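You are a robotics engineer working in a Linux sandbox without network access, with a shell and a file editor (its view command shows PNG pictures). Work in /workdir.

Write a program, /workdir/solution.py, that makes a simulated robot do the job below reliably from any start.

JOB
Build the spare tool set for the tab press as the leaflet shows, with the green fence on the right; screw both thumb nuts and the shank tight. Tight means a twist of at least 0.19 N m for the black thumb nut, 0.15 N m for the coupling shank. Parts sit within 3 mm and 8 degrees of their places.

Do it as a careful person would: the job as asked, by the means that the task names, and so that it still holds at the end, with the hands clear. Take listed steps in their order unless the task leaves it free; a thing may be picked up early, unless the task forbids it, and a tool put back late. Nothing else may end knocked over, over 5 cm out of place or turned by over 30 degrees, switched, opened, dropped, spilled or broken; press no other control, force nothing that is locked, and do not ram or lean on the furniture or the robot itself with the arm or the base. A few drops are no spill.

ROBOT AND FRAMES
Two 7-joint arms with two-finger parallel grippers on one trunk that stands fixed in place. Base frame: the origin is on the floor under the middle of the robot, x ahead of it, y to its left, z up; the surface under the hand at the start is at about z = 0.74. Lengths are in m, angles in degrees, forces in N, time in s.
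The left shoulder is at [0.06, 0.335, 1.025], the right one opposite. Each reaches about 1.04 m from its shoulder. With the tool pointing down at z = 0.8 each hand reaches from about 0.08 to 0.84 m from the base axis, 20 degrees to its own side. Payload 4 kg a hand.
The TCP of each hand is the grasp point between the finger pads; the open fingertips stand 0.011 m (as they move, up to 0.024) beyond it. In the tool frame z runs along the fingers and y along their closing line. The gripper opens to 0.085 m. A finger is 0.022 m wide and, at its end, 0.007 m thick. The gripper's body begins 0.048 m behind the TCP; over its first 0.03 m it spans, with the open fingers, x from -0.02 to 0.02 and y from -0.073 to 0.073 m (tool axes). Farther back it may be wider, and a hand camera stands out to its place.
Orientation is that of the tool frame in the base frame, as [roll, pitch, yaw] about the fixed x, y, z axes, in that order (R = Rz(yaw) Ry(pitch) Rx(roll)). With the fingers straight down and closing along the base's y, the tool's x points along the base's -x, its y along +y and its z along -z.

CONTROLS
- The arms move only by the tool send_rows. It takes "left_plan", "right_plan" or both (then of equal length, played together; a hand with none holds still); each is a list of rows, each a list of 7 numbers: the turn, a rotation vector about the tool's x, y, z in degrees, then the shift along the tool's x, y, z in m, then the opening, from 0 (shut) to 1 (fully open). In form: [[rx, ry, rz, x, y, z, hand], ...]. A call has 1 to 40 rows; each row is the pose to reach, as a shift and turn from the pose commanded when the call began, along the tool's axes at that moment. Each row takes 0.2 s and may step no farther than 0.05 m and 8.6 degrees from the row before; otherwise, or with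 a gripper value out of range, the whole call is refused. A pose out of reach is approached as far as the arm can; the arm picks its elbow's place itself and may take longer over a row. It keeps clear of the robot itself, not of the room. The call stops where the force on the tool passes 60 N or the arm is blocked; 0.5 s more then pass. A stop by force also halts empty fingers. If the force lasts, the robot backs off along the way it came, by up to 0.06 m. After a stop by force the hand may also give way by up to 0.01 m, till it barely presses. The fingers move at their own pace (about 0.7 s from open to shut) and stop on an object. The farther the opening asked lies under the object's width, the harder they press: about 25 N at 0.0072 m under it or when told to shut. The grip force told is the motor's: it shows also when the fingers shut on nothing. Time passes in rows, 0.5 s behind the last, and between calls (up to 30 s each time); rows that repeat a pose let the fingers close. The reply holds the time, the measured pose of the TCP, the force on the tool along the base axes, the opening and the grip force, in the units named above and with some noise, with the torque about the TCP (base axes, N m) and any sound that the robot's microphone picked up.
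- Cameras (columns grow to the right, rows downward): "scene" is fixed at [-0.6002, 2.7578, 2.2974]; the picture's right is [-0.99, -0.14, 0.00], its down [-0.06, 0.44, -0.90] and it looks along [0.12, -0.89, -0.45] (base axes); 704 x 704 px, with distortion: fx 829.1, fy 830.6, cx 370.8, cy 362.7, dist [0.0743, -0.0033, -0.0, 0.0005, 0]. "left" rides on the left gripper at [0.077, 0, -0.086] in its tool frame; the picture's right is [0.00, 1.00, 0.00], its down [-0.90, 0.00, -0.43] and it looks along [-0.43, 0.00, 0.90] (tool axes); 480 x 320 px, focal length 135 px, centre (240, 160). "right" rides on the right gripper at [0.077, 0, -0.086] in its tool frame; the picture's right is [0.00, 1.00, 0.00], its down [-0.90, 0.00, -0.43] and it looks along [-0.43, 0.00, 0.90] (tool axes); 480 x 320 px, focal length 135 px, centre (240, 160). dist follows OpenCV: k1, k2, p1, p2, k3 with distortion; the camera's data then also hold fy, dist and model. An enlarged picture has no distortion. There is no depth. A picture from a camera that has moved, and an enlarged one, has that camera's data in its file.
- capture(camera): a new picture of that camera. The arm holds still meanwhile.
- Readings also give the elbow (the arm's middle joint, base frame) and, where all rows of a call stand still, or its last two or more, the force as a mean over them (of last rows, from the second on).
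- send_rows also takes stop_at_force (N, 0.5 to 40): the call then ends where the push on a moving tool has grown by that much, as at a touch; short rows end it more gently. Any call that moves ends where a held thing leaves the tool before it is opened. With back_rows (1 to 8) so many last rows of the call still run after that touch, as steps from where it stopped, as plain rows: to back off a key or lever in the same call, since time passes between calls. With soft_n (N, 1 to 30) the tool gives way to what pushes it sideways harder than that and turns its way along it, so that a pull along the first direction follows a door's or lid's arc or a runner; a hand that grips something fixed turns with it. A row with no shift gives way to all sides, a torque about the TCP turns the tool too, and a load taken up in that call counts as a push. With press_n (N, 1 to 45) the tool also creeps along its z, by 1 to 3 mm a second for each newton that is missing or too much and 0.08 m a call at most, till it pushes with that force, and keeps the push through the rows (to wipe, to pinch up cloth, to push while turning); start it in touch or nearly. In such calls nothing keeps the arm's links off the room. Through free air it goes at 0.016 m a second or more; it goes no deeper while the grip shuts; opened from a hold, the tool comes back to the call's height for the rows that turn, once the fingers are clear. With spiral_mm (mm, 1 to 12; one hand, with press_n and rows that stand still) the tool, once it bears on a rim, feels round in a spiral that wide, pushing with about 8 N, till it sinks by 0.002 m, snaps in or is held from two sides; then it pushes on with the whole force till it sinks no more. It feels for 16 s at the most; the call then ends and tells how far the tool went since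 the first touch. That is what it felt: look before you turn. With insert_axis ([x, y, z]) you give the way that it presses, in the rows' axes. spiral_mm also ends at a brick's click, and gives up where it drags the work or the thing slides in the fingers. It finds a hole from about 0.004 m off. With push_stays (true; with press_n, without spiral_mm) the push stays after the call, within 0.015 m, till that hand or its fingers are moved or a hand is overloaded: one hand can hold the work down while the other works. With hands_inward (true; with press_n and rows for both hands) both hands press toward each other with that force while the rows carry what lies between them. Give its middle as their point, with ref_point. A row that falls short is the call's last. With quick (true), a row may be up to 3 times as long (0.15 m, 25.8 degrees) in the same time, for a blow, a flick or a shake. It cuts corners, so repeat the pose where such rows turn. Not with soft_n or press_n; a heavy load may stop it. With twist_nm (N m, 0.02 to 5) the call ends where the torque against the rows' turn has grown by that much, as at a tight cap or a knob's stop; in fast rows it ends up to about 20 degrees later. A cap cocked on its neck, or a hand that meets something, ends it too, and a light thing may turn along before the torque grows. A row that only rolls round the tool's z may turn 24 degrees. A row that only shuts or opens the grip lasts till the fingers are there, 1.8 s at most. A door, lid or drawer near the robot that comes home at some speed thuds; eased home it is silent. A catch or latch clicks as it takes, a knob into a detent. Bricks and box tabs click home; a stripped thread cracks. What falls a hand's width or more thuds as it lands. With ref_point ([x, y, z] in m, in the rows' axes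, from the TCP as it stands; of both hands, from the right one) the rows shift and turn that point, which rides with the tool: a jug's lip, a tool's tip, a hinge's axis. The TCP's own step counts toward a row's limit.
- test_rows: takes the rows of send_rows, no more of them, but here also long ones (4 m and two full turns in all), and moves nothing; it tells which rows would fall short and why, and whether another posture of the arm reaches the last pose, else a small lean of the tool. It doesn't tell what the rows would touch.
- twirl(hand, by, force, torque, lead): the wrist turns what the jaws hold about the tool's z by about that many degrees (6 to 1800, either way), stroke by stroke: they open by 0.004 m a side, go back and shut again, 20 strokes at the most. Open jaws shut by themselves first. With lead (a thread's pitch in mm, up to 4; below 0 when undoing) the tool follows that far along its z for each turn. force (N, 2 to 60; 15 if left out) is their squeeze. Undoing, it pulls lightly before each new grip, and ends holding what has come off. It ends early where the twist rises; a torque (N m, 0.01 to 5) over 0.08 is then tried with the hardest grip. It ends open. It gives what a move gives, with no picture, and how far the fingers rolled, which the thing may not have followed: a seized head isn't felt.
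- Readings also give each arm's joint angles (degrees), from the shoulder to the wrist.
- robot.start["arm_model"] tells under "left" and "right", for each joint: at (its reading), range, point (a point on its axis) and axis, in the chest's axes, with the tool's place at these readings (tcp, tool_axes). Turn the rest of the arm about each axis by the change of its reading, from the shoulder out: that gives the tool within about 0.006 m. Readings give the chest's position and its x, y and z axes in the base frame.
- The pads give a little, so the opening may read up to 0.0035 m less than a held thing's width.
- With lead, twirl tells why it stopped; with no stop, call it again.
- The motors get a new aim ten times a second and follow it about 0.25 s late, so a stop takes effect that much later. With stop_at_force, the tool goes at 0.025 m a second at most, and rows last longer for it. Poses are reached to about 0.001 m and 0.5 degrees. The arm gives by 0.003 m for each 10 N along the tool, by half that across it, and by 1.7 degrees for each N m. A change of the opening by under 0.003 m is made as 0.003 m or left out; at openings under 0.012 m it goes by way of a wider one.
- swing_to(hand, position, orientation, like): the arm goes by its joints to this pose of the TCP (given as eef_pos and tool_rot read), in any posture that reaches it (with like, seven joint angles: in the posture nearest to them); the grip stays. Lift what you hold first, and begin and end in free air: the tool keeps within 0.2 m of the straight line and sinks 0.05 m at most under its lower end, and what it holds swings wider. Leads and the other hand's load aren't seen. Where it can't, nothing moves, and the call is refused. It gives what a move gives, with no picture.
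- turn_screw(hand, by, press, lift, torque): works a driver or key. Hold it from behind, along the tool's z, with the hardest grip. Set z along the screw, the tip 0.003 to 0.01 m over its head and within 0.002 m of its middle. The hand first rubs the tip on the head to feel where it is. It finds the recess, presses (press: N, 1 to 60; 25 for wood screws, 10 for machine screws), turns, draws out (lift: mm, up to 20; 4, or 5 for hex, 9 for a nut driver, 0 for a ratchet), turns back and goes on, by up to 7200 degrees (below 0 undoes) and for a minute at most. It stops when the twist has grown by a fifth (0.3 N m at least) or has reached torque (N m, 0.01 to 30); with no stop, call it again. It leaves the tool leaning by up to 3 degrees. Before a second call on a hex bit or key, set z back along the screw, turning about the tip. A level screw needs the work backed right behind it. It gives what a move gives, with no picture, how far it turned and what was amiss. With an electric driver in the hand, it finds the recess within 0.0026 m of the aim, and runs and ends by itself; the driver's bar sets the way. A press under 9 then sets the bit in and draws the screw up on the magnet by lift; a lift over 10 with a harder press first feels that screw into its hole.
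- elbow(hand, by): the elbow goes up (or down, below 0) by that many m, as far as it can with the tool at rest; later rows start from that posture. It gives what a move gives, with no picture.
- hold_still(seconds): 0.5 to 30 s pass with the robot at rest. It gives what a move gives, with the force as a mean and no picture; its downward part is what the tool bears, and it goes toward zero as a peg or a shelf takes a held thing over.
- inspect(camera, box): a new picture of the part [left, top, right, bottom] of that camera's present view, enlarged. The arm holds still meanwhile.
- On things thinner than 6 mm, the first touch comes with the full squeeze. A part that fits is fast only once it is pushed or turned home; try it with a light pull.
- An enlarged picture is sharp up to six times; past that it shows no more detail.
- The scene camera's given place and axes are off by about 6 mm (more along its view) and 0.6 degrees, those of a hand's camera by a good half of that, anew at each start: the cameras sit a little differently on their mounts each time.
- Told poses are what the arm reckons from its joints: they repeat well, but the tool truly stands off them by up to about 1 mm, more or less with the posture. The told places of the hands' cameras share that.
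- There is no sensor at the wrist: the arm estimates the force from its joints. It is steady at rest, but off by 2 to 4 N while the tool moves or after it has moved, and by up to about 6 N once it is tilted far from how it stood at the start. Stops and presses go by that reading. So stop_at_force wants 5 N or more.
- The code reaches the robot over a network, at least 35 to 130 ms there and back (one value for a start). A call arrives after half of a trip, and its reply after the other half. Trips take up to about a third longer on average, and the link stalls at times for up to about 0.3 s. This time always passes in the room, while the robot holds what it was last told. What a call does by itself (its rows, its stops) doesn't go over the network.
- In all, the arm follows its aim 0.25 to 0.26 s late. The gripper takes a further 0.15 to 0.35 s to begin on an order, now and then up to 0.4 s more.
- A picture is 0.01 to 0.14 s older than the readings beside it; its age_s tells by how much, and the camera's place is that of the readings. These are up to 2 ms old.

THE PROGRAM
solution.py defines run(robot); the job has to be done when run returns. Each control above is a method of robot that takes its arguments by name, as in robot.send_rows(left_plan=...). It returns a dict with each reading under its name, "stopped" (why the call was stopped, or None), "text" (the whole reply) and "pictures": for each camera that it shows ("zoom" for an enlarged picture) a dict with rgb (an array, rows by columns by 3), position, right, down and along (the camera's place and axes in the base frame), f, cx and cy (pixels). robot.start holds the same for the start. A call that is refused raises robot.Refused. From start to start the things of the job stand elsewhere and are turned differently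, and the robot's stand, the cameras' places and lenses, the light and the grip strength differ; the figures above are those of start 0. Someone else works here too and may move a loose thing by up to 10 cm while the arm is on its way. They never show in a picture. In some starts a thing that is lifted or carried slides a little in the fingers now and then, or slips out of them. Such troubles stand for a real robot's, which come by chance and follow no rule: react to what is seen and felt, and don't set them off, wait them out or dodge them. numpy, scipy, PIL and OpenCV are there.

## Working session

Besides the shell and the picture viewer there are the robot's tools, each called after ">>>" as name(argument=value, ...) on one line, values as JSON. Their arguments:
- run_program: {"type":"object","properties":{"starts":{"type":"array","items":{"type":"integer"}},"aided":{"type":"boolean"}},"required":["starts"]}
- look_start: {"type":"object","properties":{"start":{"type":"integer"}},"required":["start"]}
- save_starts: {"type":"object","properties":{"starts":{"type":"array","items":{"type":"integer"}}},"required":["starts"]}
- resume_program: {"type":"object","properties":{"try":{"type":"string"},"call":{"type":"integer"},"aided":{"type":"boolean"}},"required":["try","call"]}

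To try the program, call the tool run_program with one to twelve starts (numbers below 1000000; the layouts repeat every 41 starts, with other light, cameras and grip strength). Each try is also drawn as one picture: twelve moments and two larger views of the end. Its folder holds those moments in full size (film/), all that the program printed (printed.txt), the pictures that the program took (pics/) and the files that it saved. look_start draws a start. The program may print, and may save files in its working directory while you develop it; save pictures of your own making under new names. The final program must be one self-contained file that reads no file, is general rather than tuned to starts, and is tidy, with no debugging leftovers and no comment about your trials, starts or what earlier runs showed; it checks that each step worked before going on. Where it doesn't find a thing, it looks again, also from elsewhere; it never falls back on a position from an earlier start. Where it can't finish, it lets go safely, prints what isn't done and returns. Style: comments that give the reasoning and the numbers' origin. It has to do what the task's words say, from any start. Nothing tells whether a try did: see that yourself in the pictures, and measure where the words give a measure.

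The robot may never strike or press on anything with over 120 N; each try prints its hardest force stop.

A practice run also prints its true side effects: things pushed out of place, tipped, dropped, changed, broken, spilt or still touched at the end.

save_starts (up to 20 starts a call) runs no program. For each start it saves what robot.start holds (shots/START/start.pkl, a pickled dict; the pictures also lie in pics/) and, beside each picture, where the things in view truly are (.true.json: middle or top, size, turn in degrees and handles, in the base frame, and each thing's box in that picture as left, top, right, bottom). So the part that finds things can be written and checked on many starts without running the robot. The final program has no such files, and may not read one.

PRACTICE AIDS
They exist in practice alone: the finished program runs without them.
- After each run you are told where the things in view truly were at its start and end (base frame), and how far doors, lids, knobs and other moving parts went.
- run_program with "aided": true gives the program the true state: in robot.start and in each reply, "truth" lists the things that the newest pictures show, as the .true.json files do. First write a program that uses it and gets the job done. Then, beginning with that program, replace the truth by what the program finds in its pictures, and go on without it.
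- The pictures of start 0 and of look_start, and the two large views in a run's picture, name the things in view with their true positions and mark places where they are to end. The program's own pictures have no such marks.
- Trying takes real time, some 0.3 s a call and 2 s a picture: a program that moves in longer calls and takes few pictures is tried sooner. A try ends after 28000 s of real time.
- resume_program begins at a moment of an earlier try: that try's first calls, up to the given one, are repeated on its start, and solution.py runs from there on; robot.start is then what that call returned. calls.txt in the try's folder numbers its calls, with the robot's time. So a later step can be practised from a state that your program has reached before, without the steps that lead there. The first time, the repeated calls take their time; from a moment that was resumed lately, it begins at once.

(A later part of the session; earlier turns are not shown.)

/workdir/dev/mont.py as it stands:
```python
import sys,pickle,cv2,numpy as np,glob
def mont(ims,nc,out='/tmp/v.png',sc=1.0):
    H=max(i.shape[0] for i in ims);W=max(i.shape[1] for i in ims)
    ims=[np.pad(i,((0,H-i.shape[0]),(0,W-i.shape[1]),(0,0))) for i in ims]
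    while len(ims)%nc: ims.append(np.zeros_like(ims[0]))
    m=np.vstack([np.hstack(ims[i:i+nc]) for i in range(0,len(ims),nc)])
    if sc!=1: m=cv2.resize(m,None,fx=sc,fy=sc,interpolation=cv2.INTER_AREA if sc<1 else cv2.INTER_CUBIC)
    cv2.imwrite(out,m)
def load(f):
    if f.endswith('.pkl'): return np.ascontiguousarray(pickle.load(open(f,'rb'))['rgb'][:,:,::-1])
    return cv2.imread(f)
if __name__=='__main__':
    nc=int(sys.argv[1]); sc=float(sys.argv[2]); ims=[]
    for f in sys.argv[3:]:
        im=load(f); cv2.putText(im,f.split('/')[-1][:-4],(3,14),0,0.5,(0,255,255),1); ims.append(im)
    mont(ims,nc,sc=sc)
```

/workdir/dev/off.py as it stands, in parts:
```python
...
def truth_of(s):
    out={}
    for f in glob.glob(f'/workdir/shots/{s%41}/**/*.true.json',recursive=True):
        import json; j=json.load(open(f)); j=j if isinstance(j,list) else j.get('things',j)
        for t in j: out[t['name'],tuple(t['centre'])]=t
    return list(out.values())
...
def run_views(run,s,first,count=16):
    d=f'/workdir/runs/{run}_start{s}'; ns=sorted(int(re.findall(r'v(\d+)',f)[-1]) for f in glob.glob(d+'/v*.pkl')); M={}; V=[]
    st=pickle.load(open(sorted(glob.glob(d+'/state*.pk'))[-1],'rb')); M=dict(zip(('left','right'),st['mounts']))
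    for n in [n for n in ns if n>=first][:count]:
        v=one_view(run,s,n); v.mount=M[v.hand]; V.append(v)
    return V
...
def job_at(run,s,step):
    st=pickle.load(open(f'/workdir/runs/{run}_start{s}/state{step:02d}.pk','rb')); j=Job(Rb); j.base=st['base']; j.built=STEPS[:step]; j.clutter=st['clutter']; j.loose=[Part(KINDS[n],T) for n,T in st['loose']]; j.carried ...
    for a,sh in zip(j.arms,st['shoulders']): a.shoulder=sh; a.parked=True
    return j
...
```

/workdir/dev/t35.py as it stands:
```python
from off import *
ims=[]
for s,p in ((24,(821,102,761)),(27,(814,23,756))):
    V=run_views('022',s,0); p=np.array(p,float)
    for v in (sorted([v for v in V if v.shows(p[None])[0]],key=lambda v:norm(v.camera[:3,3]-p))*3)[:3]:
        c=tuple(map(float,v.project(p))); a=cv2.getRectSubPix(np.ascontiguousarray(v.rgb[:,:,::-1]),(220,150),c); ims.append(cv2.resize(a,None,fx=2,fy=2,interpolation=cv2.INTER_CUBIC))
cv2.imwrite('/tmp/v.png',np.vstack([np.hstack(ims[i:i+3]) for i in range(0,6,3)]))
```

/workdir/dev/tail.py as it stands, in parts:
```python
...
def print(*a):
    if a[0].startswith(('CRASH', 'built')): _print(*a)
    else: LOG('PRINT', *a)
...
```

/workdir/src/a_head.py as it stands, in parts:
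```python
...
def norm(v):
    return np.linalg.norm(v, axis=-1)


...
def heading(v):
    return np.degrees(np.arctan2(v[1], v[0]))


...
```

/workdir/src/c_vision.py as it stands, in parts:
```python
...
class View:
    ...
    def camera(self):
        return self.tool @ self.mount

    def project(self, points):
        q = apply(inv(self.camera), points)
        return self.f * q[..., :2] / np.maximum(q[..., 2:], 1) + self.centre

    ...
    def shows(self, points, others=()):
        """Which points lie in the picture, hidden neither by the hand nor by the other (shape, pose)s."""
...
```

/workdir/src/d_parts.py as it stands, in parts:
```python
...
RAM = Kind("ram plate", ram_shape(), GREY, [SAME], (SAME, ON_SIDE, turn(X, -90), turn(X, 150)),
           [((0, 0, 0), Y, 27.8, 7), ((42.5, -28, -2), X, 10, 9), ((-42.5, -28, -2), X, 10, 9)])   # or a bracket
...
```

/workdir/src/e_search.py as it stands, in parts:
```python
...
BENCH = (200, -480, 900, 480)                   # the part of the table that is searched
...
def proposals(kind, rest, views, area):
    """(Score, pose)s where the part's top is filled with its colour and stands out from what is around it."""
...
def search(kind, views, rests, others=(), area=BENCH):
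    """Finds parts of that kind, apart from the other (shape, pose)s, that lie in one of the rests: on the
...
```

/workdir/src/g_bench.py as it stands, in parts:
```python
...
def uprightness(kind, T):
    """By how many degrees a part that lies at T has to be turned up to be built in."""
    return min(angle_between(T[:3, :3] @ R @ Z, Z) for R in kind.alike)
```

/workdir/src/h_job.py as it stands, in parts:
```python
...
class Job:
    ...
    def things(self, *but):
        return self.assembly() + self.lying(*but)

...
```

```bash
cd /workdir; cat src/g_bench.py
```

```text
# ---------------------------------------------------------------------------------------------
# What is where on the bench, and how to take hold of it
# ---------------------------------------------------------------------------------------------

class Part:
    def __init__(self, kind, T, merit=1.0, spread=None):
        self.kind, self.T, self.merit, self.spread = kind, T, merit, spread or kind.spread
        self.doubted = False                     # a close look didn't convince, but nothing better was found

    @property
    def thing(self):
        return self.kind.shape, self.T

    def holds(self, other):
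        return self.kind.shape.holds(apply(inv(self.T), other.T[:3, 3]), 1)


def cells(points, cell=CELL):
    """The rows and columns of a map of the bench that lie under the points."""
    index = np.round((points[..., :2].clip(BENCH[:2], np.array(BENCH[2:]) - 2 * cell) - BENCH[:2]) / cell).astype(int)
    return index[..., 1], index[..., 0]


def grown(heights, radius):
    return cv2.dilate(heights, cv2.getStructuringElement(cv2.MORPH_ELLIPSE, (2 * radius + 1,) * 2))


def height_map(things, cell=CELL):
    """How high the (shape, pose)s stand over the mat."""
    heights = np.zeros(grid(BENCH, cell).shape[:2], np.float32)
    solids = [apply(T, corners) for shape, T in things for corners in shape.corners]
    for corners in sorted(solids, key=lambda corners: corners[:, 2].max()):
        outline = ((corners[:, :2] - BENCH[:2]) / cell * 16).astype(np.int32)
        cv2.fillConvexPoly(heights, cv2.convexHull(outline), float(corners[:, 2].max() - TABLE), shift=4)
    return heights


def lies_on(upper, lower):
    """Whether the one (shape, pose) lies over the other, by more than the maps can be off."""
    top = height_map([lower])
    return np.count_nonzero((height_map([upper]) > top + 3) & (grown(-top, 1) < 0)) > 8


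def clutter_map(views):
    """How high things may stand: as high as no view sees the mat through them."""
    xy = grid(BENCH)
    heights, standing = np.zeros(xy.shape[:2], np.float32), True
    for z in range(3, 64, 10):
        standing = standing & ~(plan_view(views, xy, TABLE + z, MAT) > 0.4).any(0)
        heights[cv2.morphologyEx(standing.astype(np.uint8), cv2.MORPH_OPEN, np.ones((3, 3))) > 0] = z + 5
    # What is wide and higher still is taken to lean away as the leaflets do, at 58 degrees.
    slope = 30 + 1.6 * CELL * cv2.distanceTransform((heights > 0).astype(np.uint8), cv2.DIST_L2, 5)
    return np.where(standing, slope, np.minimum(heights, slope))


def without(heights, things):
    """The clutter apart from the known things."""
    heights = heights.copy()
    for shape, T in things:
        # Under a part that is off the mat there is its holder: in nobody's way, but no free ground either.
        near = grown(height_map([(shape, T)]), 5) > 0
        heights[near] = heights[near].clip(max=float(apply(T, shape.points())[:, 2].min() > TABLE + 2.5))
    return heights


BLOCKED = 50                                     # the cost of a way that isn't worth trying; an easy one has 0 to 5


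class Room:
    """Tells how close the hand comes to the table, the known things and the clutter."""

    def __init__(self, things, clutter):
        known = height_map(things, 1.0)
        self.tight, self.wide, self.clutter = grown(known, 1), grown(known, 5), grown(clutter, 1)

    def cost(self, T, opening):
        """0 with room to spare, BLOCKED or more if the hand would touch something known."""
        points = apply(T, hand_points(round(opening)))
        fine, over = cells(points, 1.0), points[:, 2] - TABLE
        touching = np.count_nonzero(self.tight[fine] > over - 0.6)
        return (BLOCKED * (touching > 0) + 0.3 * np.sqrt(touching) + 0.1 * np.sqrt(np.count_nonzero(self.wide[fine] > over))
                + 0.25 * np.sqrt(np.count_nonzero(self.clutter[cells(points)] > over + 2)))


# A grasp: the pinch, the tool's pose in the part's frame, that pose once the pads have brought the part
# into line with them, and whether the part can be built in as it is then held.
Grasp = collections.namedtuple("Grasp", "pinch tool settled final")
STEEPEST = 62                                    # at more of a lean the wrist comes near the table


def lean_of(T):
    return angle_between(T[:3, 2], -Z)


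def backed(T, way):
    return shifted(T, -way * T[:3, 2])


def grasps(kind, T):
    """The ways to take a part that lies at T, each with what speaks against it."""
    found, floor = {}, max(TABLE, apply(T, kind.shape.points())[:, 2].min())
    for pinch, R, sign, tilt in itertools.product(kind.pinches, kind.alike, (1, -1), range(0, 360, 15)):
        line = sign * pinch.line
        along = turn(line, tilt) @ (X if line[2] else -Z)
        tool = pose(R=R) @ pose(pinch.middle, np.array([np.cross(line, along), line, along]).T)
        if lean_of(T @ tool) <= STEEPEST and abs((T @ tool)[2, 1]) < 0.8:
            key, final = (pinch.width, *tool.round(2).ravel() + 0), tilt == 0 and pinch is kind.pinches[0]
            if final or key not in found:
                found[key] = pinch, tool, final
    for pinch, middle, final in found.values():
        tip, half = tip_depth(pinch.width), pinch.width / 2 + 8
        # The hand may also lean across the pads: to reach farther, or to keep a finger off the table.
        for skew in (0, 6, -6, 12, -12, 18, -18, 24, -24) if abs((T @ middle)[2, 1]) < 0.1 or kind is RAM else [0]:
            tool = middle @ pose(R=turn(X, skew))
            corners = apply(T @ tool, [(x, y, pinch.beyond) for x in (-11, 11) for y in (-half, half)])
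            short = max(0, floor + 1.2 - corners[:, 2].min()) / max(0.3, -(T @ tool)[2, 2])
            if short < max(1, pinch.beyond + 3.5) and lean_of(T @ tool) <= STEEPEST:
                depth = tip - pinch.beyond + short
                cost = (lean_of(T @ tool) / 40) ** 2 + (3 + abs(skew) / 3 if skew else 0) + short / 8
                yield cost, Grasp(pinch, backed(tool, depth), backed(middle, depth), final)


def grips_well(kind, grasp):
    """Whether each pad bears on the part, with the rest of the hand clear of it."""
    width, tip = grasp.pinch.width, tip_depth(grasp.pinch.width)

    def bearing(T, depths):
        pad = np.stack(np.meshgrid(range(-10, 11, 2), width / 2 - np.array(depths), tip - np.arange(1, 20, 2)), -1)
        return min(kind.shape.holds(apply(T, pad * (1, side, 1))).any(0).sum() for side in (1, -1))

    # Of pads that lean, the higher one may pass over a flat part; it needs 4 mm of it, or 22 of these points.
    caught = distance(grasp.tool, grasp.settled)[1] < 1 or bearing(grasp.tool, [1, 3, 5]) >= 22
    return (caught and bearing(grasp.settled, [1.6]) >= 6
            and not kind.shape.holds(apply(grasp.settled, hand_points(round(width + 3)))).any())


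def openings(pinch):
    return [min(OPEN, pinch.width + spare) for spare in (14, 7)]


# A way to handle a part. The goal is the tool's pose at the end: in the tool set, or `aside` on the mat.
Way = collections.namedtuple("Way", "cost part arm grasp opening goal aside", defaults=(None, False))


def cheapest(ways):
    return min(ways, key=lambda way: way.cost, default=Way(np.inf, *[None] * 4))


def bad_omen(T, failures):
    """What it costs that the tool has already failed in a pose like T."""
    return BLOCKED / 2 * sum(norm((T - F)[:3, 3]) < 12 and abs(T[:, 1] @ F[:, 1]) > 0.98 and T[:, 2] @ F[:, 2] > 0.98
                             for F in failures)


def ways_to_take(arms, part, room, failures):
    """The ways in which an arm can take the part, best first."""
    ways = []
    for cost, grasp in grasps(part.kind, part.T):
        T = part.T @ grasp.tool
        strains = [max(arm.strain(T), arm.strain(shifted(T, 30 * Z)), arm.strain(backed(T, 30))) for arm in arms]
        if min(strains) < np.inf and grips_well(part.kind, grasp):
            crowding, opening = min((room.cost(T, o) + 0.5 * i, o) for i, o in enumerate(openings(grasp.pinch)))
            cost += crowding + bad_omen(T, failures)
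            ways += [Way(cost + strain, part, arm, grasp, opening) for arm, strain in zip(arms, strains)
                     if strain < np.inf]
    return sorted(ways, key=lambda way: way.cost)


@functools.lru_cache(None)
def upright_grasps(kind):
    """The grasps that a part is built in with."""
    return [grasp for cost, grasp in grasps(kind, pose(1000 * Z)) if grasp.final and cost < 0.1]


@functools.lru_cache(None)
def turning_grasps(kind, rest):
    """Some grasps that lean towards the top of a part in that rest, so that they can turn it up."""
    T = kind.rests[rest]
    found = [grasp for _, grasp in grasps(kind, T) if lean_of(T @ grasp.tool) < 50 and abs((T @ grasp.tool)[2, 1]) < 0.1
             and min(lean_of(pose(R=R) @ grasp.tool) for R in kind.alike) < uprightness(kind, T) - 28]
    return found[::len(found) // 14 + 1]


def way_to_build(arm, grasp, step, base, room):
    """The cost and the tool's pose for building the part in, as the grasp holds it."""
    best = np.inf, None
    for R in step.kind.alike if grasp.final else ():
        T = base @ step.place @ pose(R=R) @ grasp.settled
        if lean_of(T) < 5:
            cost = max(arm.strain(T), arm.strain(shifted(T, (step.drop + 10) * Z)))
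            if cost < best[0]:
                # Some places are so narrow that the maps can't tell; there this only picks the best turn.
                best = min(best, (cost + room.cost(T, grasp.pinch.width + 4) / 16, T), key=lambda b: b[0])
    return best


def free_space(heights):
    """A map of how far it is to the nearest thing."""
    return CELL * cv2.distanceTransform((heights == 0).astype(np.uint8), cv2.DIST_L2, 5)


def free_spots(kind, things, clutter):
    """A few level poses on the mat, in front of both arms, around which the part would have room."""
    space = free_space(np.maximum(height_map(things), clutter))
    outline, spots = kind.shape.points() * (1, 1, 0), []
    outline = np.vstack([outline, outline * 0.5, outline * (0, 1, 0)])
    for xy in grid((290, -260, 660, 261), 20).reshape(-1, 2):
        for yaw in range(0, 180, 30):
            spot = pose((*xy, 0), turn(Z, yaw))
            spots.append((min(space[cells(apply(spot, outline))].min(), 55) - norm(xy - (450, 0)) / 20, spot))
    chosen = []
    for _, spot in sorted(spots, key=lambda s: -s[0])[:400]:
        if len(chosen) < 14 and all(np.any(np.greater(distance(spot, other), (70, 20))) for other in chosen):
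            chosen.append(spot)
    return [spot @ pose(R=R) for spot in chosen for R in HALF_TURN]


def way_to_push(arms, part, fixed, loose, clutter, failures):
    """The best way for the shut fingers to push a part into the open, where it leaves them no room to grip.
    It may slide along what is fixed, and shove other loose parts, the lower the better."""
    heights, room = np.maximum(height_map(fixed), clutter), Room(fixed + loose, clutter)
    space, middle = free_space(heights), part.T[:3, 3]
    outline = apply(part.T, part.kind.shape.samples[:, :3])
    floor, lengths, ways = max(TABLE, outline[:, 2].min()), np.arange(0, 140, 5), []
    resistance = np.where(-grown(-heights, 1) > floor - TABLE + 3, 1, height_map(loose) / 200)
    for angle in heading(part.T[:3, 0]) + np.arange(0, 360, 22.5):
        ahead, across, _ = turn(Z, angle).T
        hits = resistance[cells(outline + lengths[:, None, None] * ahead)].sum(1)
        ends = middle + lengths[:, None] * ahead
        costs = (np.maximum.accumulate(hits) - hits[0] + lengths / 50 + norm(ends[:, :2] - (450, 0)) / 100
                 + (part.kind.pinches[0].width / 2 + 25 - space[cells(ends)]).clip(0))     # a finger needs 25 mm
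        best = 4 + costs[4:].argmin()
        behind = ((middle - outline) @ ahead)[abs((outline - middle) @ across) < 14].max(initial=0) + 17
        tip = (middle - behind * ahead) * (1, 1, 0) + (floor + 2) * Z
        for arm, roll in itertools.product(arms, range(0, 360, 90)):
            path = [arm.within_reach(pose(tip + way * ahead + tip_depth(0) * Z, turn(Z, angle + roll) @ DOWN))
                    for way in np.linspace(0, lengths[best] + 5, 7)]
            cost = costs[best] + max(arm.strain(T) + lean_of(T) / 2 for T in path[::3]) + bad_omen(path[0], failures)
            if cost < cheapest(ways).cost:
                cost += max(room.cost(T, 0) for T in path)
                ways.append(Way(cost, part, arm, Grasp(None, inv(part.T) @ path[0], None, False), 0, path[-1], True))
    return cheapest(ways)


def uprightness(kind, T):
    """By how many degrees a part that lies at T has to be turned up to be built in."""
    return min(angle_between(T[:3, :3] @ R @ Z, Z) for R in kind.alike)
```

```bash
cd /workdir/dev; sed -i 's/for v in sorted(\[v for v in V if v.shows(p\[None\])\[0\]\],key=lambda v:norm(v.camera\[:3,3\]-p))\[:3\]:/for v in (sorted([v for v in V if v.shows(p[None])[0]],key=lambda v:norm(v.camera[:3,3]-p))*3)[:3]:/' t35.py; python3 t35.py
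```

```text
(no output)
```

View /tmp/v.png

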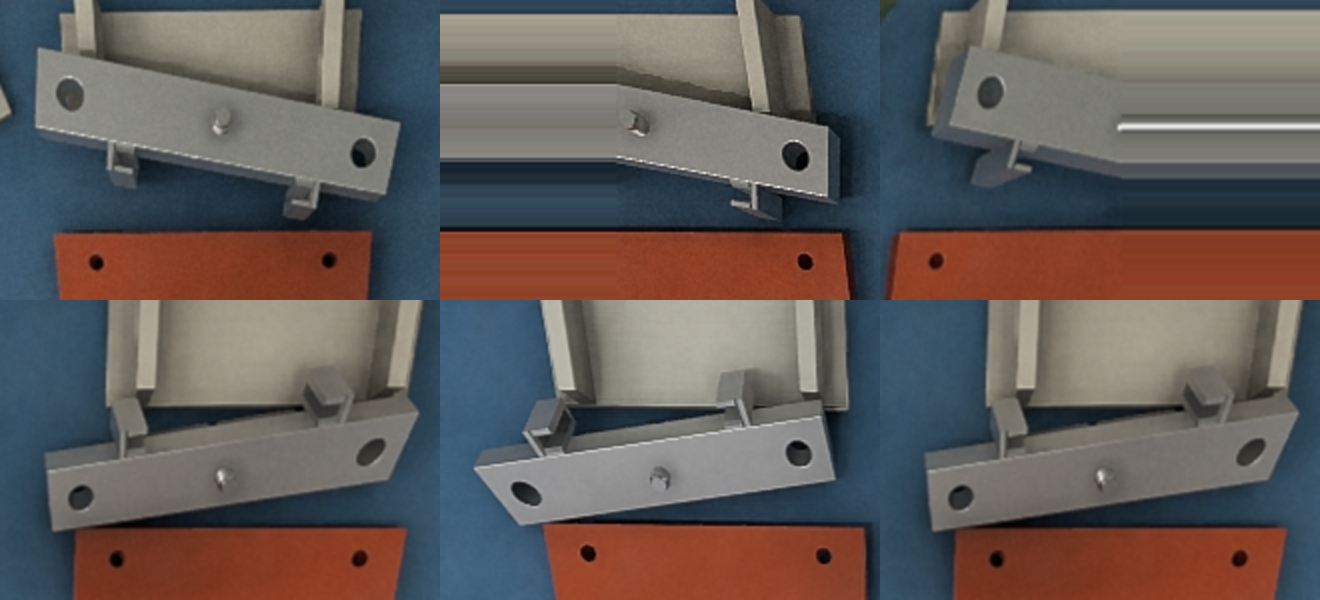

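```bash
cd /workdir; cat src/f_arm.py; cat build.sh; cat dev/tr.sh dev/lg.sh
```

```text
# ---------------------------------------------------------------------------------------------
# An arm with its hand and camera
# ---------------------------------------------------------------------------------------------

UPPER_ARM, FOREARM, HAND = 420.8, 314.3, 309.5   # from the arm model; the hand from the wrist to the TCP
STRETCH = 729                                    # shoulder to wrist, 6 mm short of a straight arm
OPEN = 85.0
CLEAR = TABLE + 125                              # things travel this high: the finished set is 107 tall
SCATTER = np.diag(np.square([0.4] * 3 + [0.15] * 3))     # of the arm's landings about the commanded pose


@functools.lru_cache(None)
def hand_points(width):
    """Points on the faces of the hand, in the tool's frame, from pictures by the other hand."""
    tip, pad, boxes = tip_depth(width), width / 2, []
    for side in (1, -1):
        boxes += [(2.5, (-11, 11), (side * pad, side * (pad + 7)), (tip - 38, tip)),
                  (3, (-10, 10), (side * (pad + 7), side * (pad + 13)), (tip - 42, tip - 6)),
                  (5, (-15, 15), (side * pad, side * (pad + 29)), (tip - 60, tip - 42))]
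    links = min(74, pad + 54)
    boxes += [(6, (-20, 20), (-links + 14, links - 14), (-100, -48)), (6, (-12, 12), (-links, links), (-95, -58)),
              (8, (-56, 38), (-38, 38), (-200, -82)), (8, (38, 100), (-22, 22), (-125, -78)),   # body, camera
              (12, (-47, 82), (-47, 47), (-330, -125))]
    points = []
    for gap, *sides in boxes:
        axes = [np.linspace(a, b, int(abs(b - a) / gap) + 2) for a, b in sides]
        box = np.stack(np.meshgrid(*axes, indexing="ij"), -1)
        inner = np.zeros(box.shape[:3], bool)
        inner[1:-1, 1:-1, 1:-1] = True
        points.append(box[~inner])
    return np.vstack(points)


class Arm:
    def __init__(self, robot, name, side):
        self.robot, self.name, self.side = robot, name, side
        start = robot.start
        joint = np.array(start["arm_model"][name]["point"][1])
        self.shoulder = 1000 * (start["chest position"] + joint @ np.array(start["chest axes"]))
        self.focal = start["pictures"][name]["f"]
        self.mount = MOUNT.copy()
        self.reply = start
        self.aim = self.commanded = self.pose    # where it's meant to be, and the pose that rows start from
        self.doubt = SCATTER                     # the covariance of the latter, which the robot doesn't tell
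        self.opening = OPEN
        self.load = None                         # the held part's shape and its pose in the tool's frame
        self.parked = False
        self.base = None                         # as this arm sees it; the arms disagree by up to 2 mm

    @property
    def pose(self):
        R = Rotation.from_euler("xyz", self.reply[self.name + "_tool_rot"], degrees=True).as_matrix()
        return pose(1000 * np.array(self.reply[self.name + "_eef_pos"]), R)

    @property
    def width(self):
        return 1000 * self.reply[self.name + "_gripper_width"]

    def wrist(self, T):
        return T[:3, 3] - HAND * T[:3, 2] - self.shoulder

    def attitude(self, T):
        """The tool's lean from straight down and its roll. The roll is counted on through the
        range of the last joint, which ends where the camera points back at the shoulder."""
        lean, out = swing(-Z, T[:3, 2]), heading(self.wrist(T))
        roll = heading(turn(-lean) @ T[:3, :3] @ -X)
        return np.r_[lean, out + (roll - out) % 360]

    def strain(self, T):
        """How awkward the pose is with the elbow up: near 0 if it's easy, infinite if out of reach."""
        wrist = self.wrist(T)
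        far, hinge = norm(wrist), unit(np.cross(Z, wrist))
        if not 290 < far <= STRETCH or T[1, 3] * self.side < -260:
            return np.inf
        bend = np.degrees(np.arccos((far ** 2 + FOREARM ** 2 - UPPER_ARM ** 2) / (2 * far * FOREARM)))
        forearm = turn(hinge, bend) @ unit(wrist)
        R = np.array([np.cross(hinge, forearm), hinge, forearm]) @ T[:3, :3]
        sign = np.copysign(1, R[0, 2])
        twist, flex = heading(sign * R[:, 2]), angle_between(forearm, T[:3, 2])
        last = heading(sign * R[2] * (1, -1, 0))
        roll = 180 + heading(wrist) - self.attitude(T)[3]
        if flex > 110 or max(abs(last), abs(roll)) > 155 or abs(last - roll) > 120:    # limits: 117 and 175
            return np.inf
        return (max(0, far - 680) / 50 + max(0, abs(last) - 110) / 45 + (twist / 60) ** 2 + max(0, 25 - flex) / 15
                + max(0, -T[1, 3] * self.side) / 150)

    def within_reach(self, T):
        """The pose, leaning about the TCP as far as the arm needs."""
        for _ in range(240):
            if norm(self.wrist(T)) <= STRETCH + 1:
                break
            towards = swing(T[:3, 2], T[:3, 3] - self.shoulder)
            T = pose(T[:3, 3], turn(unit(towards), 0.25) @ T[:3, :3])
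        return T

    @property
    def holding(self):
        return self.opening == 0 and self.width > 2

    def call(self, control, **arguments):
        """Gives why the call was stopped, or None."""
        self.parked = False
        try:
            self.reply = getattr(self.robot, control)(**arguments)
        except self.robot.Refused as refusal:
            raise Trouble(f"{control} was refused: {refusal}")
        return self.reply["stopped"]

    def restart(self):
        """Takes the measured pose for the commanded one, after the robot has moved by its own lights."""
        self.aim = self.commanded = self.pose
        self.doubt = 100 * SCATTER

    def carry_on(self, T):
        """Notes that the rows have led to T. An error in the turn shifts the tool more the farther it goes."""
        spread = np.eye(6)
        spread[:3, 3:] = np.radians(np.cross(np.eye(3), (T - self.commanded)[:3, 3])).T
        self.doubt = spread @ self.doubt @ spread.T + SCATTER / 200
        self.aim = self.commanded = T

    def settle(self):
        """Learns about the commanded pose from a landing in free air (a Kalman filter's update)."""
        off = np.r_[(self.pose - self.commanded)[:3, 3], turn_of(self.pose[:3, :3] @ self.commanded[:3, :3].T)]
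        if off @ np.linalg.solve(self.doubt + SCATTER, off) > 60:
            self.doubt = 100 * SCATTER
        gain = self.doubt @ np.linalg.inv(self.doubt + SCATTER)
        self.commanded = nudged(self.commanded, gain @ off, pose(self.commanded[:3, 3]))
        self.doubt = self.doubt - gain @ self.doubt

    def play(self, poses, **options):
        """Goes through the poses, one a row. Tells whether a touch that was asked for ended it."""
        while poses:
            rows, before = [], np.zeros(3)
            for T in poses[:40]:
                step = inv(self.commanded) @ T
                turned = turn_of(step[:3, :3])
                if rows and norm(turned - before) > 8.5:     # a row's limit; a new call counts from 0 again
                    break
                rows.append([*turned.tolist(), *(step[:3, 3] / 1000).tolist(), float(self.opening / OPEN)])
                before = turned
            stopped = self.call("send_rows", **{self.name + "_plan": rows}, **options)
            if stopped and "on the row's line" in stopped:
                return True
            if stopped or "press_n" in options:
                self.restart()
                if not options or "left the tool" in (stopped or ""):
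                    raise Trouble(f"the {self.name} arm was {stopped}")
                return bool(stopped)
            self.carry_on(poses[len(rows) - 1])
            poses = poses[len(rows):]
        return False

    def move(self, *goals):
        """Goes through the goals in straight lines, in free air."""
        rows, path = [self.commanded], [self.aim]
        for goal in goals:
            a, b = np.r_[path[-1][:3, 3], self.attitude(path[-1])], np.r_[goal[:3, 3], self.attitude(goal)]
            path = [self.within_reach(pose(q[:3], turn(q[3:6]) @ turn(Z, q[6]) @ DOWN))
                    for q in np.linspace(a, b, int(max(norm((b - a)[:3]) / 6, norm((b - a)[3:]))) + 2)[1:]]
            for T, following in zip(path, path[1:]):
                if np.any(np.greater(distance(rows[-1], following), (45, 8.2))):
                    rows.append(T)
            rows += path[-1:] * 2                # the arm lags, and would cut the corner
        self.play(rows[1:])
        if np.any(np.greater(distance(self.pose, self.aim), (12, 3))):
            self.restart()
            raise Trouble(f"the {self.name} arm fell short of its goal")
        self.settle()

    def raised(self, T):
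        """The pose, high enough for the hand and its load to pass over everything on the bench."""
        points = hand_points(round(self.opening))
        if self.load:
            points = np.vstack([points, apply(self.load[1], self.load[0].points())])
        return shifted(T, Z * max(0, CLEAR - apply(T, points)[:, 2].min()))

    def travel(self, goal):
        """Goes up, across and down to the goal."""
        self.move(self.raised(self.aim), self.raised(goal), goal)

    def feel(self, shift, force, slow=()):
        """Goes straight on till it meets that force. Rows are short at the distances `slow`, where a touch
        is likely, since the arm stops 0.25 s late. Returns how far it went."""
        start, length, ways = self.aim, norm(shift), [0]
        while ways[-1] < length:
            ways.append(min(length, ways[-1] + (1.5 if any(-6 < ways[-1] - s < 2 for s in slow) else 5)))
        touched = self.play([shifted(start, unit(shift) * way) for way in ways[1:]], stop_at_force=force)
        went = (self.pose - start)[:3, 3] @ unit(shift)
        if touched:
            self.carry_on(shifted(start, unit(shift) * went))
            self.doubt[:3, :3] += np.outer(unit(shift), unit(shift))
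        return went

    def grip(self, opening):
        self.opening = float(np.clip(opening, 0, OPEN))
        self.play([self.aim] * 3)

    def swing(self, goal, joints):
        """Goes to the goal by its joints, into the posture nearest to those joint angles."""
        angles = Rotation.from_matrix(goal[:3, :3]).as_euler("xyz", degrees=True)
        self.call("swing_to", hand=self.name, position=(goal[:3, 3] / 1000).tolist(), orientation=angles.tolist(),
                  like=list(joints))
        self.restart()

    def rise(self, height):
        """Goes straight up to that height, whatever the state of its wrist."""
        rise = max(0, height - self.aim[2, 3])
        self.play([self.within_reach(shifted(self.aim, z * Z)) for z in np.linspace(0, rise, int(rise / 20) + 2)[1:]])

    def park(self):
        """Goes to its own side, out of the other arm's way, and into a posture with the elbow up."""
        if not self.parked:
            self.rise(TABLE + 220)               # a swing may sink by 50 mm
            self.swing(pose((330, 520 * self.side, 1000), turn(Z, 200 * self.side) @ DOWN), (-35, 10, 0, 110, 0, 60, 0))
            self.parked = True

    def look(self, points=None, box=(0, 0, 480, 320)):
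        """An enlarged picture of the points, or of that box of the camera's view."""
        if points is not None:
            q = apply(inv(self.pose @ self.mount), points)
            uv = (self.focal * q[:, :2] / np.maximum(q[:, 2:], 1) + SIZE / 2).clip(0, SIZE)
            half = SIZE / 2 * max(1 / 6, *(np.ptp(uv, axis=0) / SIZE))      # it's sharp up to six times
            middle = ((uv.min(0) + uv.max(0)) / 2).clip(half, SIZE - half)
            box = np.r_[middle - half, middle + half].clip(0, np.tile(SIZE, 2)).tolist()
        picture = self.robot.inspect(camera=self.name, box=list(box))["pictures"]["zoom"]
        return View(picture, self.pose[:3, 3], self.width, self.mount)


#!/bin/bash
# ./build.sh final | ./build.sh dev "dict(stop=3)" [extra.py]
cd /workdir
if [ "$1" = final ]; then cat src/*.py > solution.py; else (cat src/*.py; echo; echo "DEV = ${2:-dict()}"; cat dev/tail.py $3) > solution.py; fi
python3 -m py_compile solution.py && wc -l solution.py
#!/bin/bash
# compact list of troubles per start
for d in /workdir/runs/$1_start${2:-*}; do python3 - $d <<'P'
import sys,re,itertools
step=None;out=[];n=0;end="HUNG"
for l in open(sys.argv[1]+'/log.txt'):
    if l.startswith('STEP'): step=l.split()[1]
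    m=re.match(r' +#(\d+)',l)
    if m: n=m.group(1)
    if l.startswith('TROUBLE'):
        t=l.split(None,2)[2].strip(); t=re.sub(r'the (left|right) arm was stopped in row.*: the held thing left.*','SLIP',t)
        t=t.replace("isn't seen where it was",'UNSEEN').replace('the fingers met something on their way to','BUMP').replace('the ','')[:50]
        out.append((step,t,n))
    if 'Error' in l: out.append((step,l.strip()[:80],n))
    if l.startswith('END'): end=l.split()[2]+' b'+l.split()[-1]
print(sys.argv[1].split('start')[1],end,'; '.join(f"{k[0]}@{g[0][2]} {k[1]}"+(f' x{len(g)}' if len(g)>1 else '') for k,g in ((k,list(g)) for k,g in itertools.groupby(out,lambda o:o[:2]))))
P
done
#!/bin/bash
# lg.sh RUN START [from-regex to-regex [maxlines]] ; without range: summary
f=/workdir/runs/$1_start$2/log.txt
if [ -z "$3" ]; then grep -h "^plan\|^lower.*False\|RESULT\|^screw\|TROUBLE\|END\|Trace\|Error\|heard" $f | cut -c1-150 | sed 's/  */ /g' | head -${N:-70}
else sed -n "/$3/,/$4/p" $f | grep -v "att=\[ *-\?0\. *-8\. *0\. 180" | cut -c1-${W:-190} | sed 's/  */ /g' | head -${5:-45}; fi
```

```bash
cd /workdir/dev; cat > t36.py <<'E'
from off import *
s=int(sys.argv[1]); p=np.array(eval(sys.argv[2]),float)
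V=run_views('022',s,0); j=job_at('022',s,0)
others=[t for t in j.things() if t[0] is not RAM.shape]
print([(x.kind.name,x.T[:3,3].round()) for x in j.loose if norm(x.T[:3,3]-p)<150])
for i,rest in enumerate(RAM.rests):
    P=sorted(proposals(RAM,rest,V,BENCH),key=lambda q:-q[0])
    print('rest',i,rest[2,3],[(round(float(a),2),T[:2,3].round().tolist(),round(heading(T[:3,0]))) for a,T in P[:9]])
    print('   near',[(k,round(float(a),2),T[:2,3].round().tolist(),round(heading(T[:3,0]))) for k,(a,T) in enumerate(P) if norm((T[:3,3]-p)[:2])<30])
R=search(RAM,V,RAM.rests,others)
for m,T in R[:8]: print(round(m,2),T[:3,3].round(),heading(T[:3,0]),uprightness(RAM,T))
for v in V:
    print(v.n,v.hand,v.camera[:3,3].round(),v.project(p).round(),v.shows(p[None])[0],v.rgb.shape)
E
python3 t36.py 24 "(821,102,761)"; sed -n '/def ram_shape/,/^def /p' ../src/b_shapes.py
```

```text
[]
rest 0 760.8 [(0.68, [278.0, 327.0], 92), (0.67, [278.0, 274.0], 88), (0.65, [278.0, 192.0], 88), (0.65, [278.0, 246.0], 88), (0.65, [281.0, -438.0], 88), (0.64, [281.0, -477.0], 88), (0.64, [281.0, -452.0], 88), (0.64, [278.0, 372.0], 92), (0.64, [276.0, 112.0], 92)]
   near [(32, 0.47, [826.0, 102.0], 82)]
rest 1 764.5 [(0.58, [288.0, 322.0], 90), (0.57, [287.0, 130.0], 90), (0.57, [287.0, 117.0], 90), (0.57, [287.0, 140.0], 90), (0.57, [288.0, -117.0], 90), (0.56, [287.0, 278.0], 90), (0.55, [288.0, 39.0], 90), (0.55, [288.0, 10.0], 90), (0.55, [288.0, 28.0], 90)]
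   near [(43, 0.4, [832.0, 102.0], 80)]
rest 2 753.9 [(0.64, [272.0, 342.0], 90), (0.64, [272.0, 356.0], 90), (0.61, [272.0, 294.0], 90), (0.61, [272.0, 304.0], 90), (0.61, [272.0, 274.0], 90), (0.57, [276.0, -399.0], 90), (0.57, [270.0, 44.0], 90), (0.57, [272.0, 202.0], 90), (0.57, [276.0, -420.0], 90)]
   near [(41, 0.39, [820.0, 105.0], 80)]
rest 3 758.485382907248 [(0.65, [818.0, 426.0], 0), (0.64, [280.0, 326.0], 92), (0.64, [280.0, 114.0], 92), (0.64, [280.0, 276.0], 88), (0.63, [280.0, 292.0], 88), (0.63, [280.0, 180.0], 88), (0.63, [280.0, 93.0], 88), (0.62, [280.0, 68.0], 88), (0.62, [278.0, 152.0], 92)]
   near [(20, 0.6, [827.0, 102.0], 82)]
def ram_shape():
    """Origin in the middle of the plate, with the stud above, the punch below and the brackets at -y."""
    shape = block(155.7, 27.8, 13.6, ((64, 0), (-64, 0)), 5.65).cylinder(0, 0, 3.6, 6.8, 15.3, rims=(1,))
    for side in (1, -1):
        shape.box((side * 2, side * 36.8), (-8.3, 8.3), (-20.8, -6.8))
        shape.box((side * 37.6, side * 47.4), (-24.5, -13.9), (-17.7, 7.2))
    return shape


def shank_shape():Traceback (most recent call last):
  File "/workdir/dev/t36.py", line 10, in <module>
    R=search(RAM,V,RAM.rests,others)
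  File "/workdir/src/e_search.py", line 120, in search
    and not any(shape.holds(apply(inv(at), T[:3, 3]), 2) for shape, at in others)):
            ~~~^^^^^^^^^^^^^^^^^^^^^^^^^^^^^^^^^^^^^^^^^^^^^^^^^^^^^^^^^^^^^^^^^^
  File "/workdir/src/e_search.py", line 120, in <genexpr>
    and not any(shape.holds(apply(inv(at), T[:3, 3]), 2) for shape, at in others)):
                                  ~~~^^^^
  File "/workdir/src/a_head.py", line 38, in inv
    return pose(-T[:3, :3].T @ T[:3, 3], T[:3, :3].T)
                 ~^^^^^^^^
TypeError: 'NoneType' object is not subscriptable
```

```bash
cd /workdir; cat src/c_vision.py
```

```text
# ---------------------------------------------------------------------------------------------
# Vision: shapes are fitted to the edges in enlarged pictures of the hand cameras
# ---------------------------------------------------------------------------------------------

# A hand camera in its tool's frame, as the robot tells it; the axes are right, down and along.
MOUNT = pose((76.8, 0, -86.7), turn(Y, -25.47) @ turn(Z, 90))
SIZE = np.array([480, 320])


def tip_depth(width):
    """How far the fingertips stand beyond the TCP. They swing on 57 mm links, 11 mm out when open."""
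    return 11 + np.sqrt(57.15 ** 2 - (width / 2 - 5.3) ** 2) - 43.4


def finger_shape(width):
    """What the hand hides from its own camera, in the tool's frame."""
    shape, tip = Shape(), tip_depth(width)
    for side in (1, -1):
        for x, thick, z in ((11, 7.5, (tip - 20, tip)), (11, 13, (tip - 40, tip - 8)), (19, 34, (-70, tip - 38))):
            shape.solid(rectangle((-x, x), (side * width / 2, side * (width / 2 + thick))), *z)
    shape.solid(rectangle((-21, 21), (-75, 75)), -80, -42)
    return shape


class View:
    """One picture, with the pose of the tool whose camera took it."""

    def __init__(self, picture, tcp, width, mount):
        axes = np.array([picture["right"], picture["down"], picture["along"]]).T
        self.tool = pose(tcp, Rotation.from_matrix(axes).as_matrix() @ MOUNT[:3, :3].T)
        self.mount = mount               # shared with the arm, so calibration corrects older views too
        self.fingers = finger_shape(width)
        self.f = picture["f"]
        self.centre = np.array([picture["cx"], picture["cy"]]) - 0.5     # pixel middles are whole numbers
        self.image = cv2.GaussianBlur(picture["rgb"].astype(np.float32), (0, 0), 0.8)
        self.tints = {}

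    @property
    def camera(self):
        return self.tool @ self.mount

    def project(self, points):
        q = apply(inv(self.camera), points)
        return self.f * q[..., :2] / np.maximum(q[..., 2:], 1) + self.centre

    def scale(self, point):
        """Pixels per mm at that point."""
        return self.f / max(apply(inv(self.camera), point)[2], 1)

    def shows(self, points, others=()):
        """Which points lie in the picture, hidden neither by the hand nor by the other (shape, pose)s."""
        uv = self.project(points)
        seen = ((uv > 2) & (uv < SIZE - 3)).all(1)
        for shape, T, grow in [(self.fingers, self.tool, 1.0)] + [(*other, -0.1) for other in others]:
            back = inv(T)
            seen[seen] = ~shape.hides(apply(back, points[seen]), apply(back, self.camera[:3, 3]), grow)
        return seen

    def likeness(self, tint):
        """A picture of how much each pixel has that colour, from 0 to 1; NaN on the hand."""
        if tint not in self.tints:
            rgb = self.image + 3
            mat = rgb[(rgb[..., 1] > 1.25 * rgb[..., 0]) & (rgb[..., 2] > 1.1 * rgb[..., 1])]
            mat = np.median(mat, 0) if len(mat) > 10000 else (67, 100, 127)
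            rgb = rgb / mat * (0.67, 1, 1.27)    # the mat's known blue tells the camera's cast and gain
            chroma = (rgb[..., ::2] - rgb[..., 1:2]) / rgb.sum(-1, keepdims=True)
            # Sheen pales a colour towards grey, and grey steel takes on some of the mat's blue.
            ray, shares, brightest = tint
            share = np.clip(chroma @ ray / np.dot(ray, ray), *shares)
            off = norm(chroma - share[..., None] * ray) / (0.025 + 0.12 * share * norm(ray))
            off += (rgb.mean(-1) - brightest).clip(0) / 0.4
            hand = np.zeros(off.shape, np.uint8)
            for corners in self.fingers.corners:
                outline = self.project(apply(self.tool, corners)).clip(-1e4, 1e4).astype(np.int32)
                cv2.fillConvexPoly(hand, cv2.convexHull(outline), 1)
            self.tints[tint] = np.where(hand, np.nan, np.exp(-off ** 2)).astype(np.float32)
        return self.tints[tint]

    def outline(self, shape, T, others=()):
        """The shape's edge samples that show here: points, their pixels and the edges' normals there."""
        points, tangents = shape.edges(apply(inv(T), self.camera[:3, 3]))
        points, tangents = apply(T, points), tangents @ T[:3, :3].T
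        seen = self.shows(points, others)
        points, tangents = points[seen], tangents[seen]
        uv = self.project(points)
        along = unit(self.project(points + 0.1 * tangents) - uv)
        return points, uv, along[:, ::-1] * (1, -1)

    def edges_near(self, uv, normals, reach):
        """Looks across each expected edge, `reach` pixels either way. Gives the offset of the most
        likely edge and its contrast as a share of the brightness there."""
        t = np.arange(-np.ceil(reach) - 1, np.ceil(reach) + 1.1, 0.5)
        line = uv[:, None] + normals[:, None] * t[:, None]
        along = (normals[:, ::-1] * (1, -1))[:, None]
        profile = sum(sample(self.image, line + k * along) for k in (-1.5, 0, 1.5)) / 3
        slope = contrast(profile[:, 2:] - profile[:, :-2])
        before, here, after = slope[:, :-2], slope[:, 1:-1], slope[:, 2:]
        t, strength = t[2:-2], here / (profile[:, 2:-2].mean(2) + 25)
        merit = np.where((here >= before) & (here > after), np.sqrt(strength) * np.exp(-(t / reach) ** 2), 0)
        best = np.arange(len(uv)), merit.argmax(1)
        curve = np.minimum(before[best] - 2 * here[best] + after[best], -1e-6)
        between = np.clip(0.25 * (before[best] - after[best]) / curve, -0.25, 0.25)
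        return t[best[1]] + between, strength[best] * (merit[best] > 0)

    def equations(self, shape, T, reach_mm, others=()):
        """For each edge sample: its point, how its pixel moves across the edge as the point moves,
        how far off the picture's edge is, and a weight that fades for weak or distant edges."""
        points, uv, normals = self.outline(shape, T, others)
        if not len(points):
            return points, points, np.zeros(0), np.zeros(0)
        reach = max(2.0, reach_mm * self.scale(T[:3, 3]))
        offset, strength = self.edges_near(uv, normals, reach)
        weight = np.clip(strength / 0.12, 0, 1) * np.clip(1 - (offset / reach) ** 2, 0, 1) ** 2
        return points, self.slopes(points, uv, normals), offset, weight

    def equations_to(self, points, pixels, weight):
        """The same for points that should fall on the given pixels."""
        normals = np.tile(np.eye(2), (len(points), 1))
        points, pixels = np.repeat(points, 2, 0), np.repeat(pixels, 2, 0)
        uv = self.project(points)
        return points, self.slopes(points, uv, normals), ((pixels - uv) * normals).sum(1), np.full(len(uv), weight)

    def slopes(self, points, uv, normals):
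        return np.stack([((self.project(points + 0.01 * e) - uv) * normals).sum(1) / 0.01 for e in (X, Y, Z)], 1)


def sample(image, uv, outside=None):
    uv = uv.astype(np.float32)
    border = cv2.BORDER_REPLICATE if outside is None else cv2.BORDER_CONSTANT
    return cv2.remap(image, uv[..., 0], uv[..., 1], cv2.INTER_LINEAR, borderMode=border, borderValue=outside)


def contrast(change):
    """The size of a change of colour. Hue counts more than brightness, which shadows change too."""
    grey = change.mean(-1, keepdims=True)
    return norm(1.5 * (change - grey) + grey)


def motion_slopes(points, slopes, frame):
    """Turns slopes by a point's motion into slopes by the shift and turn of a frame, in its axes."""
    R = frame[:3, :3]
    return np.hstack([slopes @ R, np.radians(np.cross(points - frame[:3, 3], slopes)) @ R])


def nudged(T, step, frame):
    """T after the shift and turn `step` of a frame that it is fixed to."""
    return frame @ pose(step[:3], turn(step[3:])) @ inv(frame) @ T


# Errors of neighbouring edge samples aren't independent, so each counts as if it were 1.5 px off.
EDGE_NOISE = 1.5
FLAT = (20, 20, 0.01, 0.01, 0.01, 20)        # how unsure a pose is: along x, y, z and about them
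FREE = (20, 20, 20, 30, 30, 30)


def fit(shape, T, views, spread, reaches=(4, 3, 2, 1.5, 1, 0.7, 0.5, 0.5), others=(), axes=np.eye(3)):
    """Refines pose T so that the shape's edges fall on those in the views.

    `spread` tells how far T may be off along and about `axes`; `reaches` are the search ranges
    of the rounds in mm. Returns the pose and the share of the edges that were found in place.
    """
    prior, total = np.diag(1 / np.square(spread, dtype=float)), np.zeros(6)
    for reach in reaches:
        frame = pose(T[:3, 3], axes)
        H, b = prior.copy(), -prior @ total
        for view in views:
            points, slopes, offset, weight = view.equations(shape, T, reach, others)
            J = motion_slopes(points, slopes, frame)
            H += J.T @ (J * weight[:, None]) / EDGE_NOISE ** 2
            b += J.T @ (weight * offset) / EDGE_NOISE ** 2
        step = np.linalg.solve(H, b)
        total += step
        T = nudged(T, step, frame)
    return T, agreement(shape, T, views, others)


def edge_hits(shape, T, views, others, slack_mm):
    """For each visible edge sample: the level direction in which it faces away from the shape's middle,
    and how surely an edge of the picture lies right on it."""
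    facings, hits = [np.zeros((0, 2))], [np.zeros(0)]
    for view in views:
        points, uv, normals = view.outline(shape, T, others)
        if len(uv):
            slack = max(1.0, slack_mm * view.scale(T[:3, 3]))
            offset, strength = view.edges_near(uv, normals, max(3, 1.5 * slack))
            hits.append(np.clip(strength / 0.06, 0, 1) * np.exp(-0.5 * (offset / slack) ** 2))
            outward = normals * np.sign(((uv - view.project(T[:3, 3])) * normals).sum(1, keepdims=True))
            facings.append(unit(view.slopes(points, uv, outward))[:, :2])
    return np.vstack(facings), np.concatenate(hits)


def agreement(shape, T, views, others=()):
    """The share of the shape's visible edges that have an edge of the picture right on them. It is
    taken in the level direction where it is least, since long edges alone fit many a thing."""
    facing, hit = edge_hits(shape, T, views, others, 0.35)
    expected = facing.T @ facing + 5 * np.eye(2)             # a few misses: a glimpse can't score well
    return float(np.linalg.eigvals(np.linalg.solve(expected, facing.T @ (facing * hit[:, None]))).real.min())


def aligned(shape, T, view, others=(), rises=(0,)):
    """Pose T, shifted by up to 16 mm sideways, and by one of the rises, to where the shape's edges best fall
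    on the picture's. It tries all shifts, since from over 3 mm off a fit may settle on the wrong edges."""
    points, _, normals = view.outline(shape, T, others)
    if len(points) < 10:
        return T
    slopes = [cv2.Sobel(view.image, -1, *order, ksize=1) for order in ((1, 0), (0, 1))]
    angles = np.radians(np.arange(0, 180, 15))
    edges = [contrast(np.cos(a) * slopes[0] + np.sin(a) * slopes[1]) / (view.image.mean(-1) + 25) for a in angles]
    edges = np.array([cv2.GaussianBlur(np.pad(e.clip(0, 0.2), 1), (0, 0), view.scale(T[:3, 3]) / 2) for e in edges])
    which = np.round(np.degrees(np.arctan2(normals[:, 1], normals[:, 0])) / 15).astype(int) % len(angles)
    shifts = np.array(list(itertools.product(range(-16, 17), range(-16, 17), rises)))
    few = slice(None, None, len(points) // 300 + 1)
    u, v = np.round(view.project(points[few] + shifts[:, None]) + 1).clip(0, SIZE + 1).astype(int).T
    return shifted(T, shifts[edges[which[few, None], v, u].sum(0).argmax()])


def calibrate(shape, T, views, others):
    """Finds the true mount of the one camera that took the views, and the pose of the shape, which
    lies level. The views have to differ in place, turn and lean. Returns that pose and the agreement."""
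    mount, corners = views[0].mount, shape.points()[::4]
    # Each picture is first matched by itself; the first rounds go by where that puts the shape's corners.
    alone = [fit(shape, aligned(shape, T, view, others, range(-16, 17, 4)), [view], (3, 3, 3, 1, 1, 1),
                 (3, 2, 1.5, 1), others) for view in views]
    marks = [(view.project(apply(at, corners)), share ** 4) for view, (at, share) in zip(views, alone)]
    # The task gives about 3 mm, more along the view, and 0.35 degrees for the mounts.
    prior = np.diag(1 / np.square([20, 20, 2, 0.01, 0.01, 20] + [3, 3, 5] + [0.5] * 3))
    total = np.zeros(12)
    for reach in (0, 0, 0, 3, 2, 1.5, 1, 1, 0.7, 0.7):
        frame = pose(T[:3, 3])
        H, b = prior.copy(), -prior @ total
        for view, mark in zip(views, marks):
            points, slopes, offset, weight = (view.equations(shape, T, reach, others) if reach else
                                              view.equations_to(apply(T, corners), *mark))
            J = np.hstack([motion_slopes(points, slopes, frame), -motion_slopes(points, slopes, view.camera)])
            H += J.T @ (J * weight[:, None]) / EDGE_NOISE ** 2
            b += J.T @ (weight * offset) / EDGE_NOISE ** 2
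        step = np.linalg.solve(H, b)
        total += step
        T = nudged(T, step[:6], frame)
        mount[:] = mount @ pose(step[6:9], turn(step[9:]))
    return T, agreement(shape, T, views, others)
```

```bash
cd /workdir/dev; ls ../shots | wc -l; cat > t37.py <<'E'
from off import *
for s in range(41):
    T=truth_of(s)
    r=[t for t in T if 'ram' in t['name'] or 'cradle' in t['name']]
    b=[t for t in T if t['name']=='bed' or 'bed' in t['name']]
    print(s,[(t['name'][:8],(np.array(t['centre'])*1000).round().astype(int).tolist(),round(t['yaw']),(np.array(t.get('size',[0]))*1000).round().astype(int).tolist()) for t in r+b])
E
python3 t37.py 2>&1 | cut -c1-220
```

```text
20
0 [('ram plat', [709, 88, 758], -67, [156, 39, 36]), ('bakelite', [398, -24, 745], -81, [156, 58, 10])]
1 [('ram plat', [769, -99, 765], -135, [156, 39, 36]), ('bakelite', [710, -45, 745], -90, [156, 58, 10])]
2 [('ram plat', [802, 5, 765], -90, [156, 39, 36]), ('bakelite', [719, -40, 745], -85, [156, 58, 10])]
3 [('ram plat', [686, -31, 764], 92, [156, 39, 36]), ('bakelite', [662, 128, 745], -78, [156, 58, 10])]
4 [('ram plat', [746, -32, 758], 90, [156, 39, 36]), ('bakelite', [701, -17, 745], -85, [156, 58, 10])]
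5 [('ram plat', [713, 15, 759], 49, [156, 39, 36]), ('bakelite', [652, -87, 745], -95, [156, 58, 10])]
6 [('ram plat', [805, 88, 765], -91, [156, 39, 36]), ('bakelite', [394, -46, 745], 34, [156, 58, 10])]
7 [('ram plat', [797, 121, 765], -88, [156, 39, 36]), ('bakelite', [684, 92, 745], -113, [156, 58, 10])]
8 [('ram plat', [803, 79, 765], -91, [156, 39, 36]), ('bakelite', [710, 134, 745], 90, [156, 58, 10])]
9 [('ram plat', [719, 20, 756], -93, [156, 39, 36]), ('bakelite', [677, 73, 745], 82, [156, 58, 10])]
10 [('ram plat', [769, -26, 760], 60, [156, 39, 36]), ('bakelite', [704, -27, 745], -90, [156, 58, 10])]
11 [('ram plat', [742, 86, 765], -98, [156, 39, 36]), ('bakelite', [652, 91, 745], -93, [156, 58, 10])]
12 [('ram plat', [589, -331, 758], 9, [156, 39, 36]), ('bakelite', [663, -62, 745], 84, [156, 58, 10])]
13 [('ram plat', [708, 196, 759], 106, [156, 39, 36]), ('bakelite', [666, 161, 745], -90, [156, 58, 10])]
14 [('ram plat', [774, 86, 761], -92, [156, 39, 36]), ('bakelite', [710, 105, 745], -90, [156, 58, 10])]
15 [('ram plat', [752, 55, 765], -90, [156, 39, 36]), ('bakelite', [669, 29, 745], -104, [156, 58, 10])]
16 [('ram plat', [771, 28, 765], -79, [156, 39, 36]), ('bakelite', [727, 23, 745], -82, [156, 58, 10])]
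17 [('ram plat', [635, 85, 759], -87, [156, 39, 36]), ('bakelite', [667, -15, 745], -92, [156, 58, 10])]
18 [('ram plat', [789, 143, 765], -83, [156, 39, 36]), ('bakelite', [710, 105, 745], -90, [156, 58, 10])]
19 [('ram plat', [765, 199, 764], -68, [156, 39, 36]), ('bakelite', [705, 173, 745], -90, [156, 58, 10])]
20 []
21 []
22 []
23 []
24 []
25 []
26 []
27 []
28 []
29 []
30 []
31 []
32 []
33 []
34 []
35 []
36 []
37 []
38 []
39 []
40 []
```

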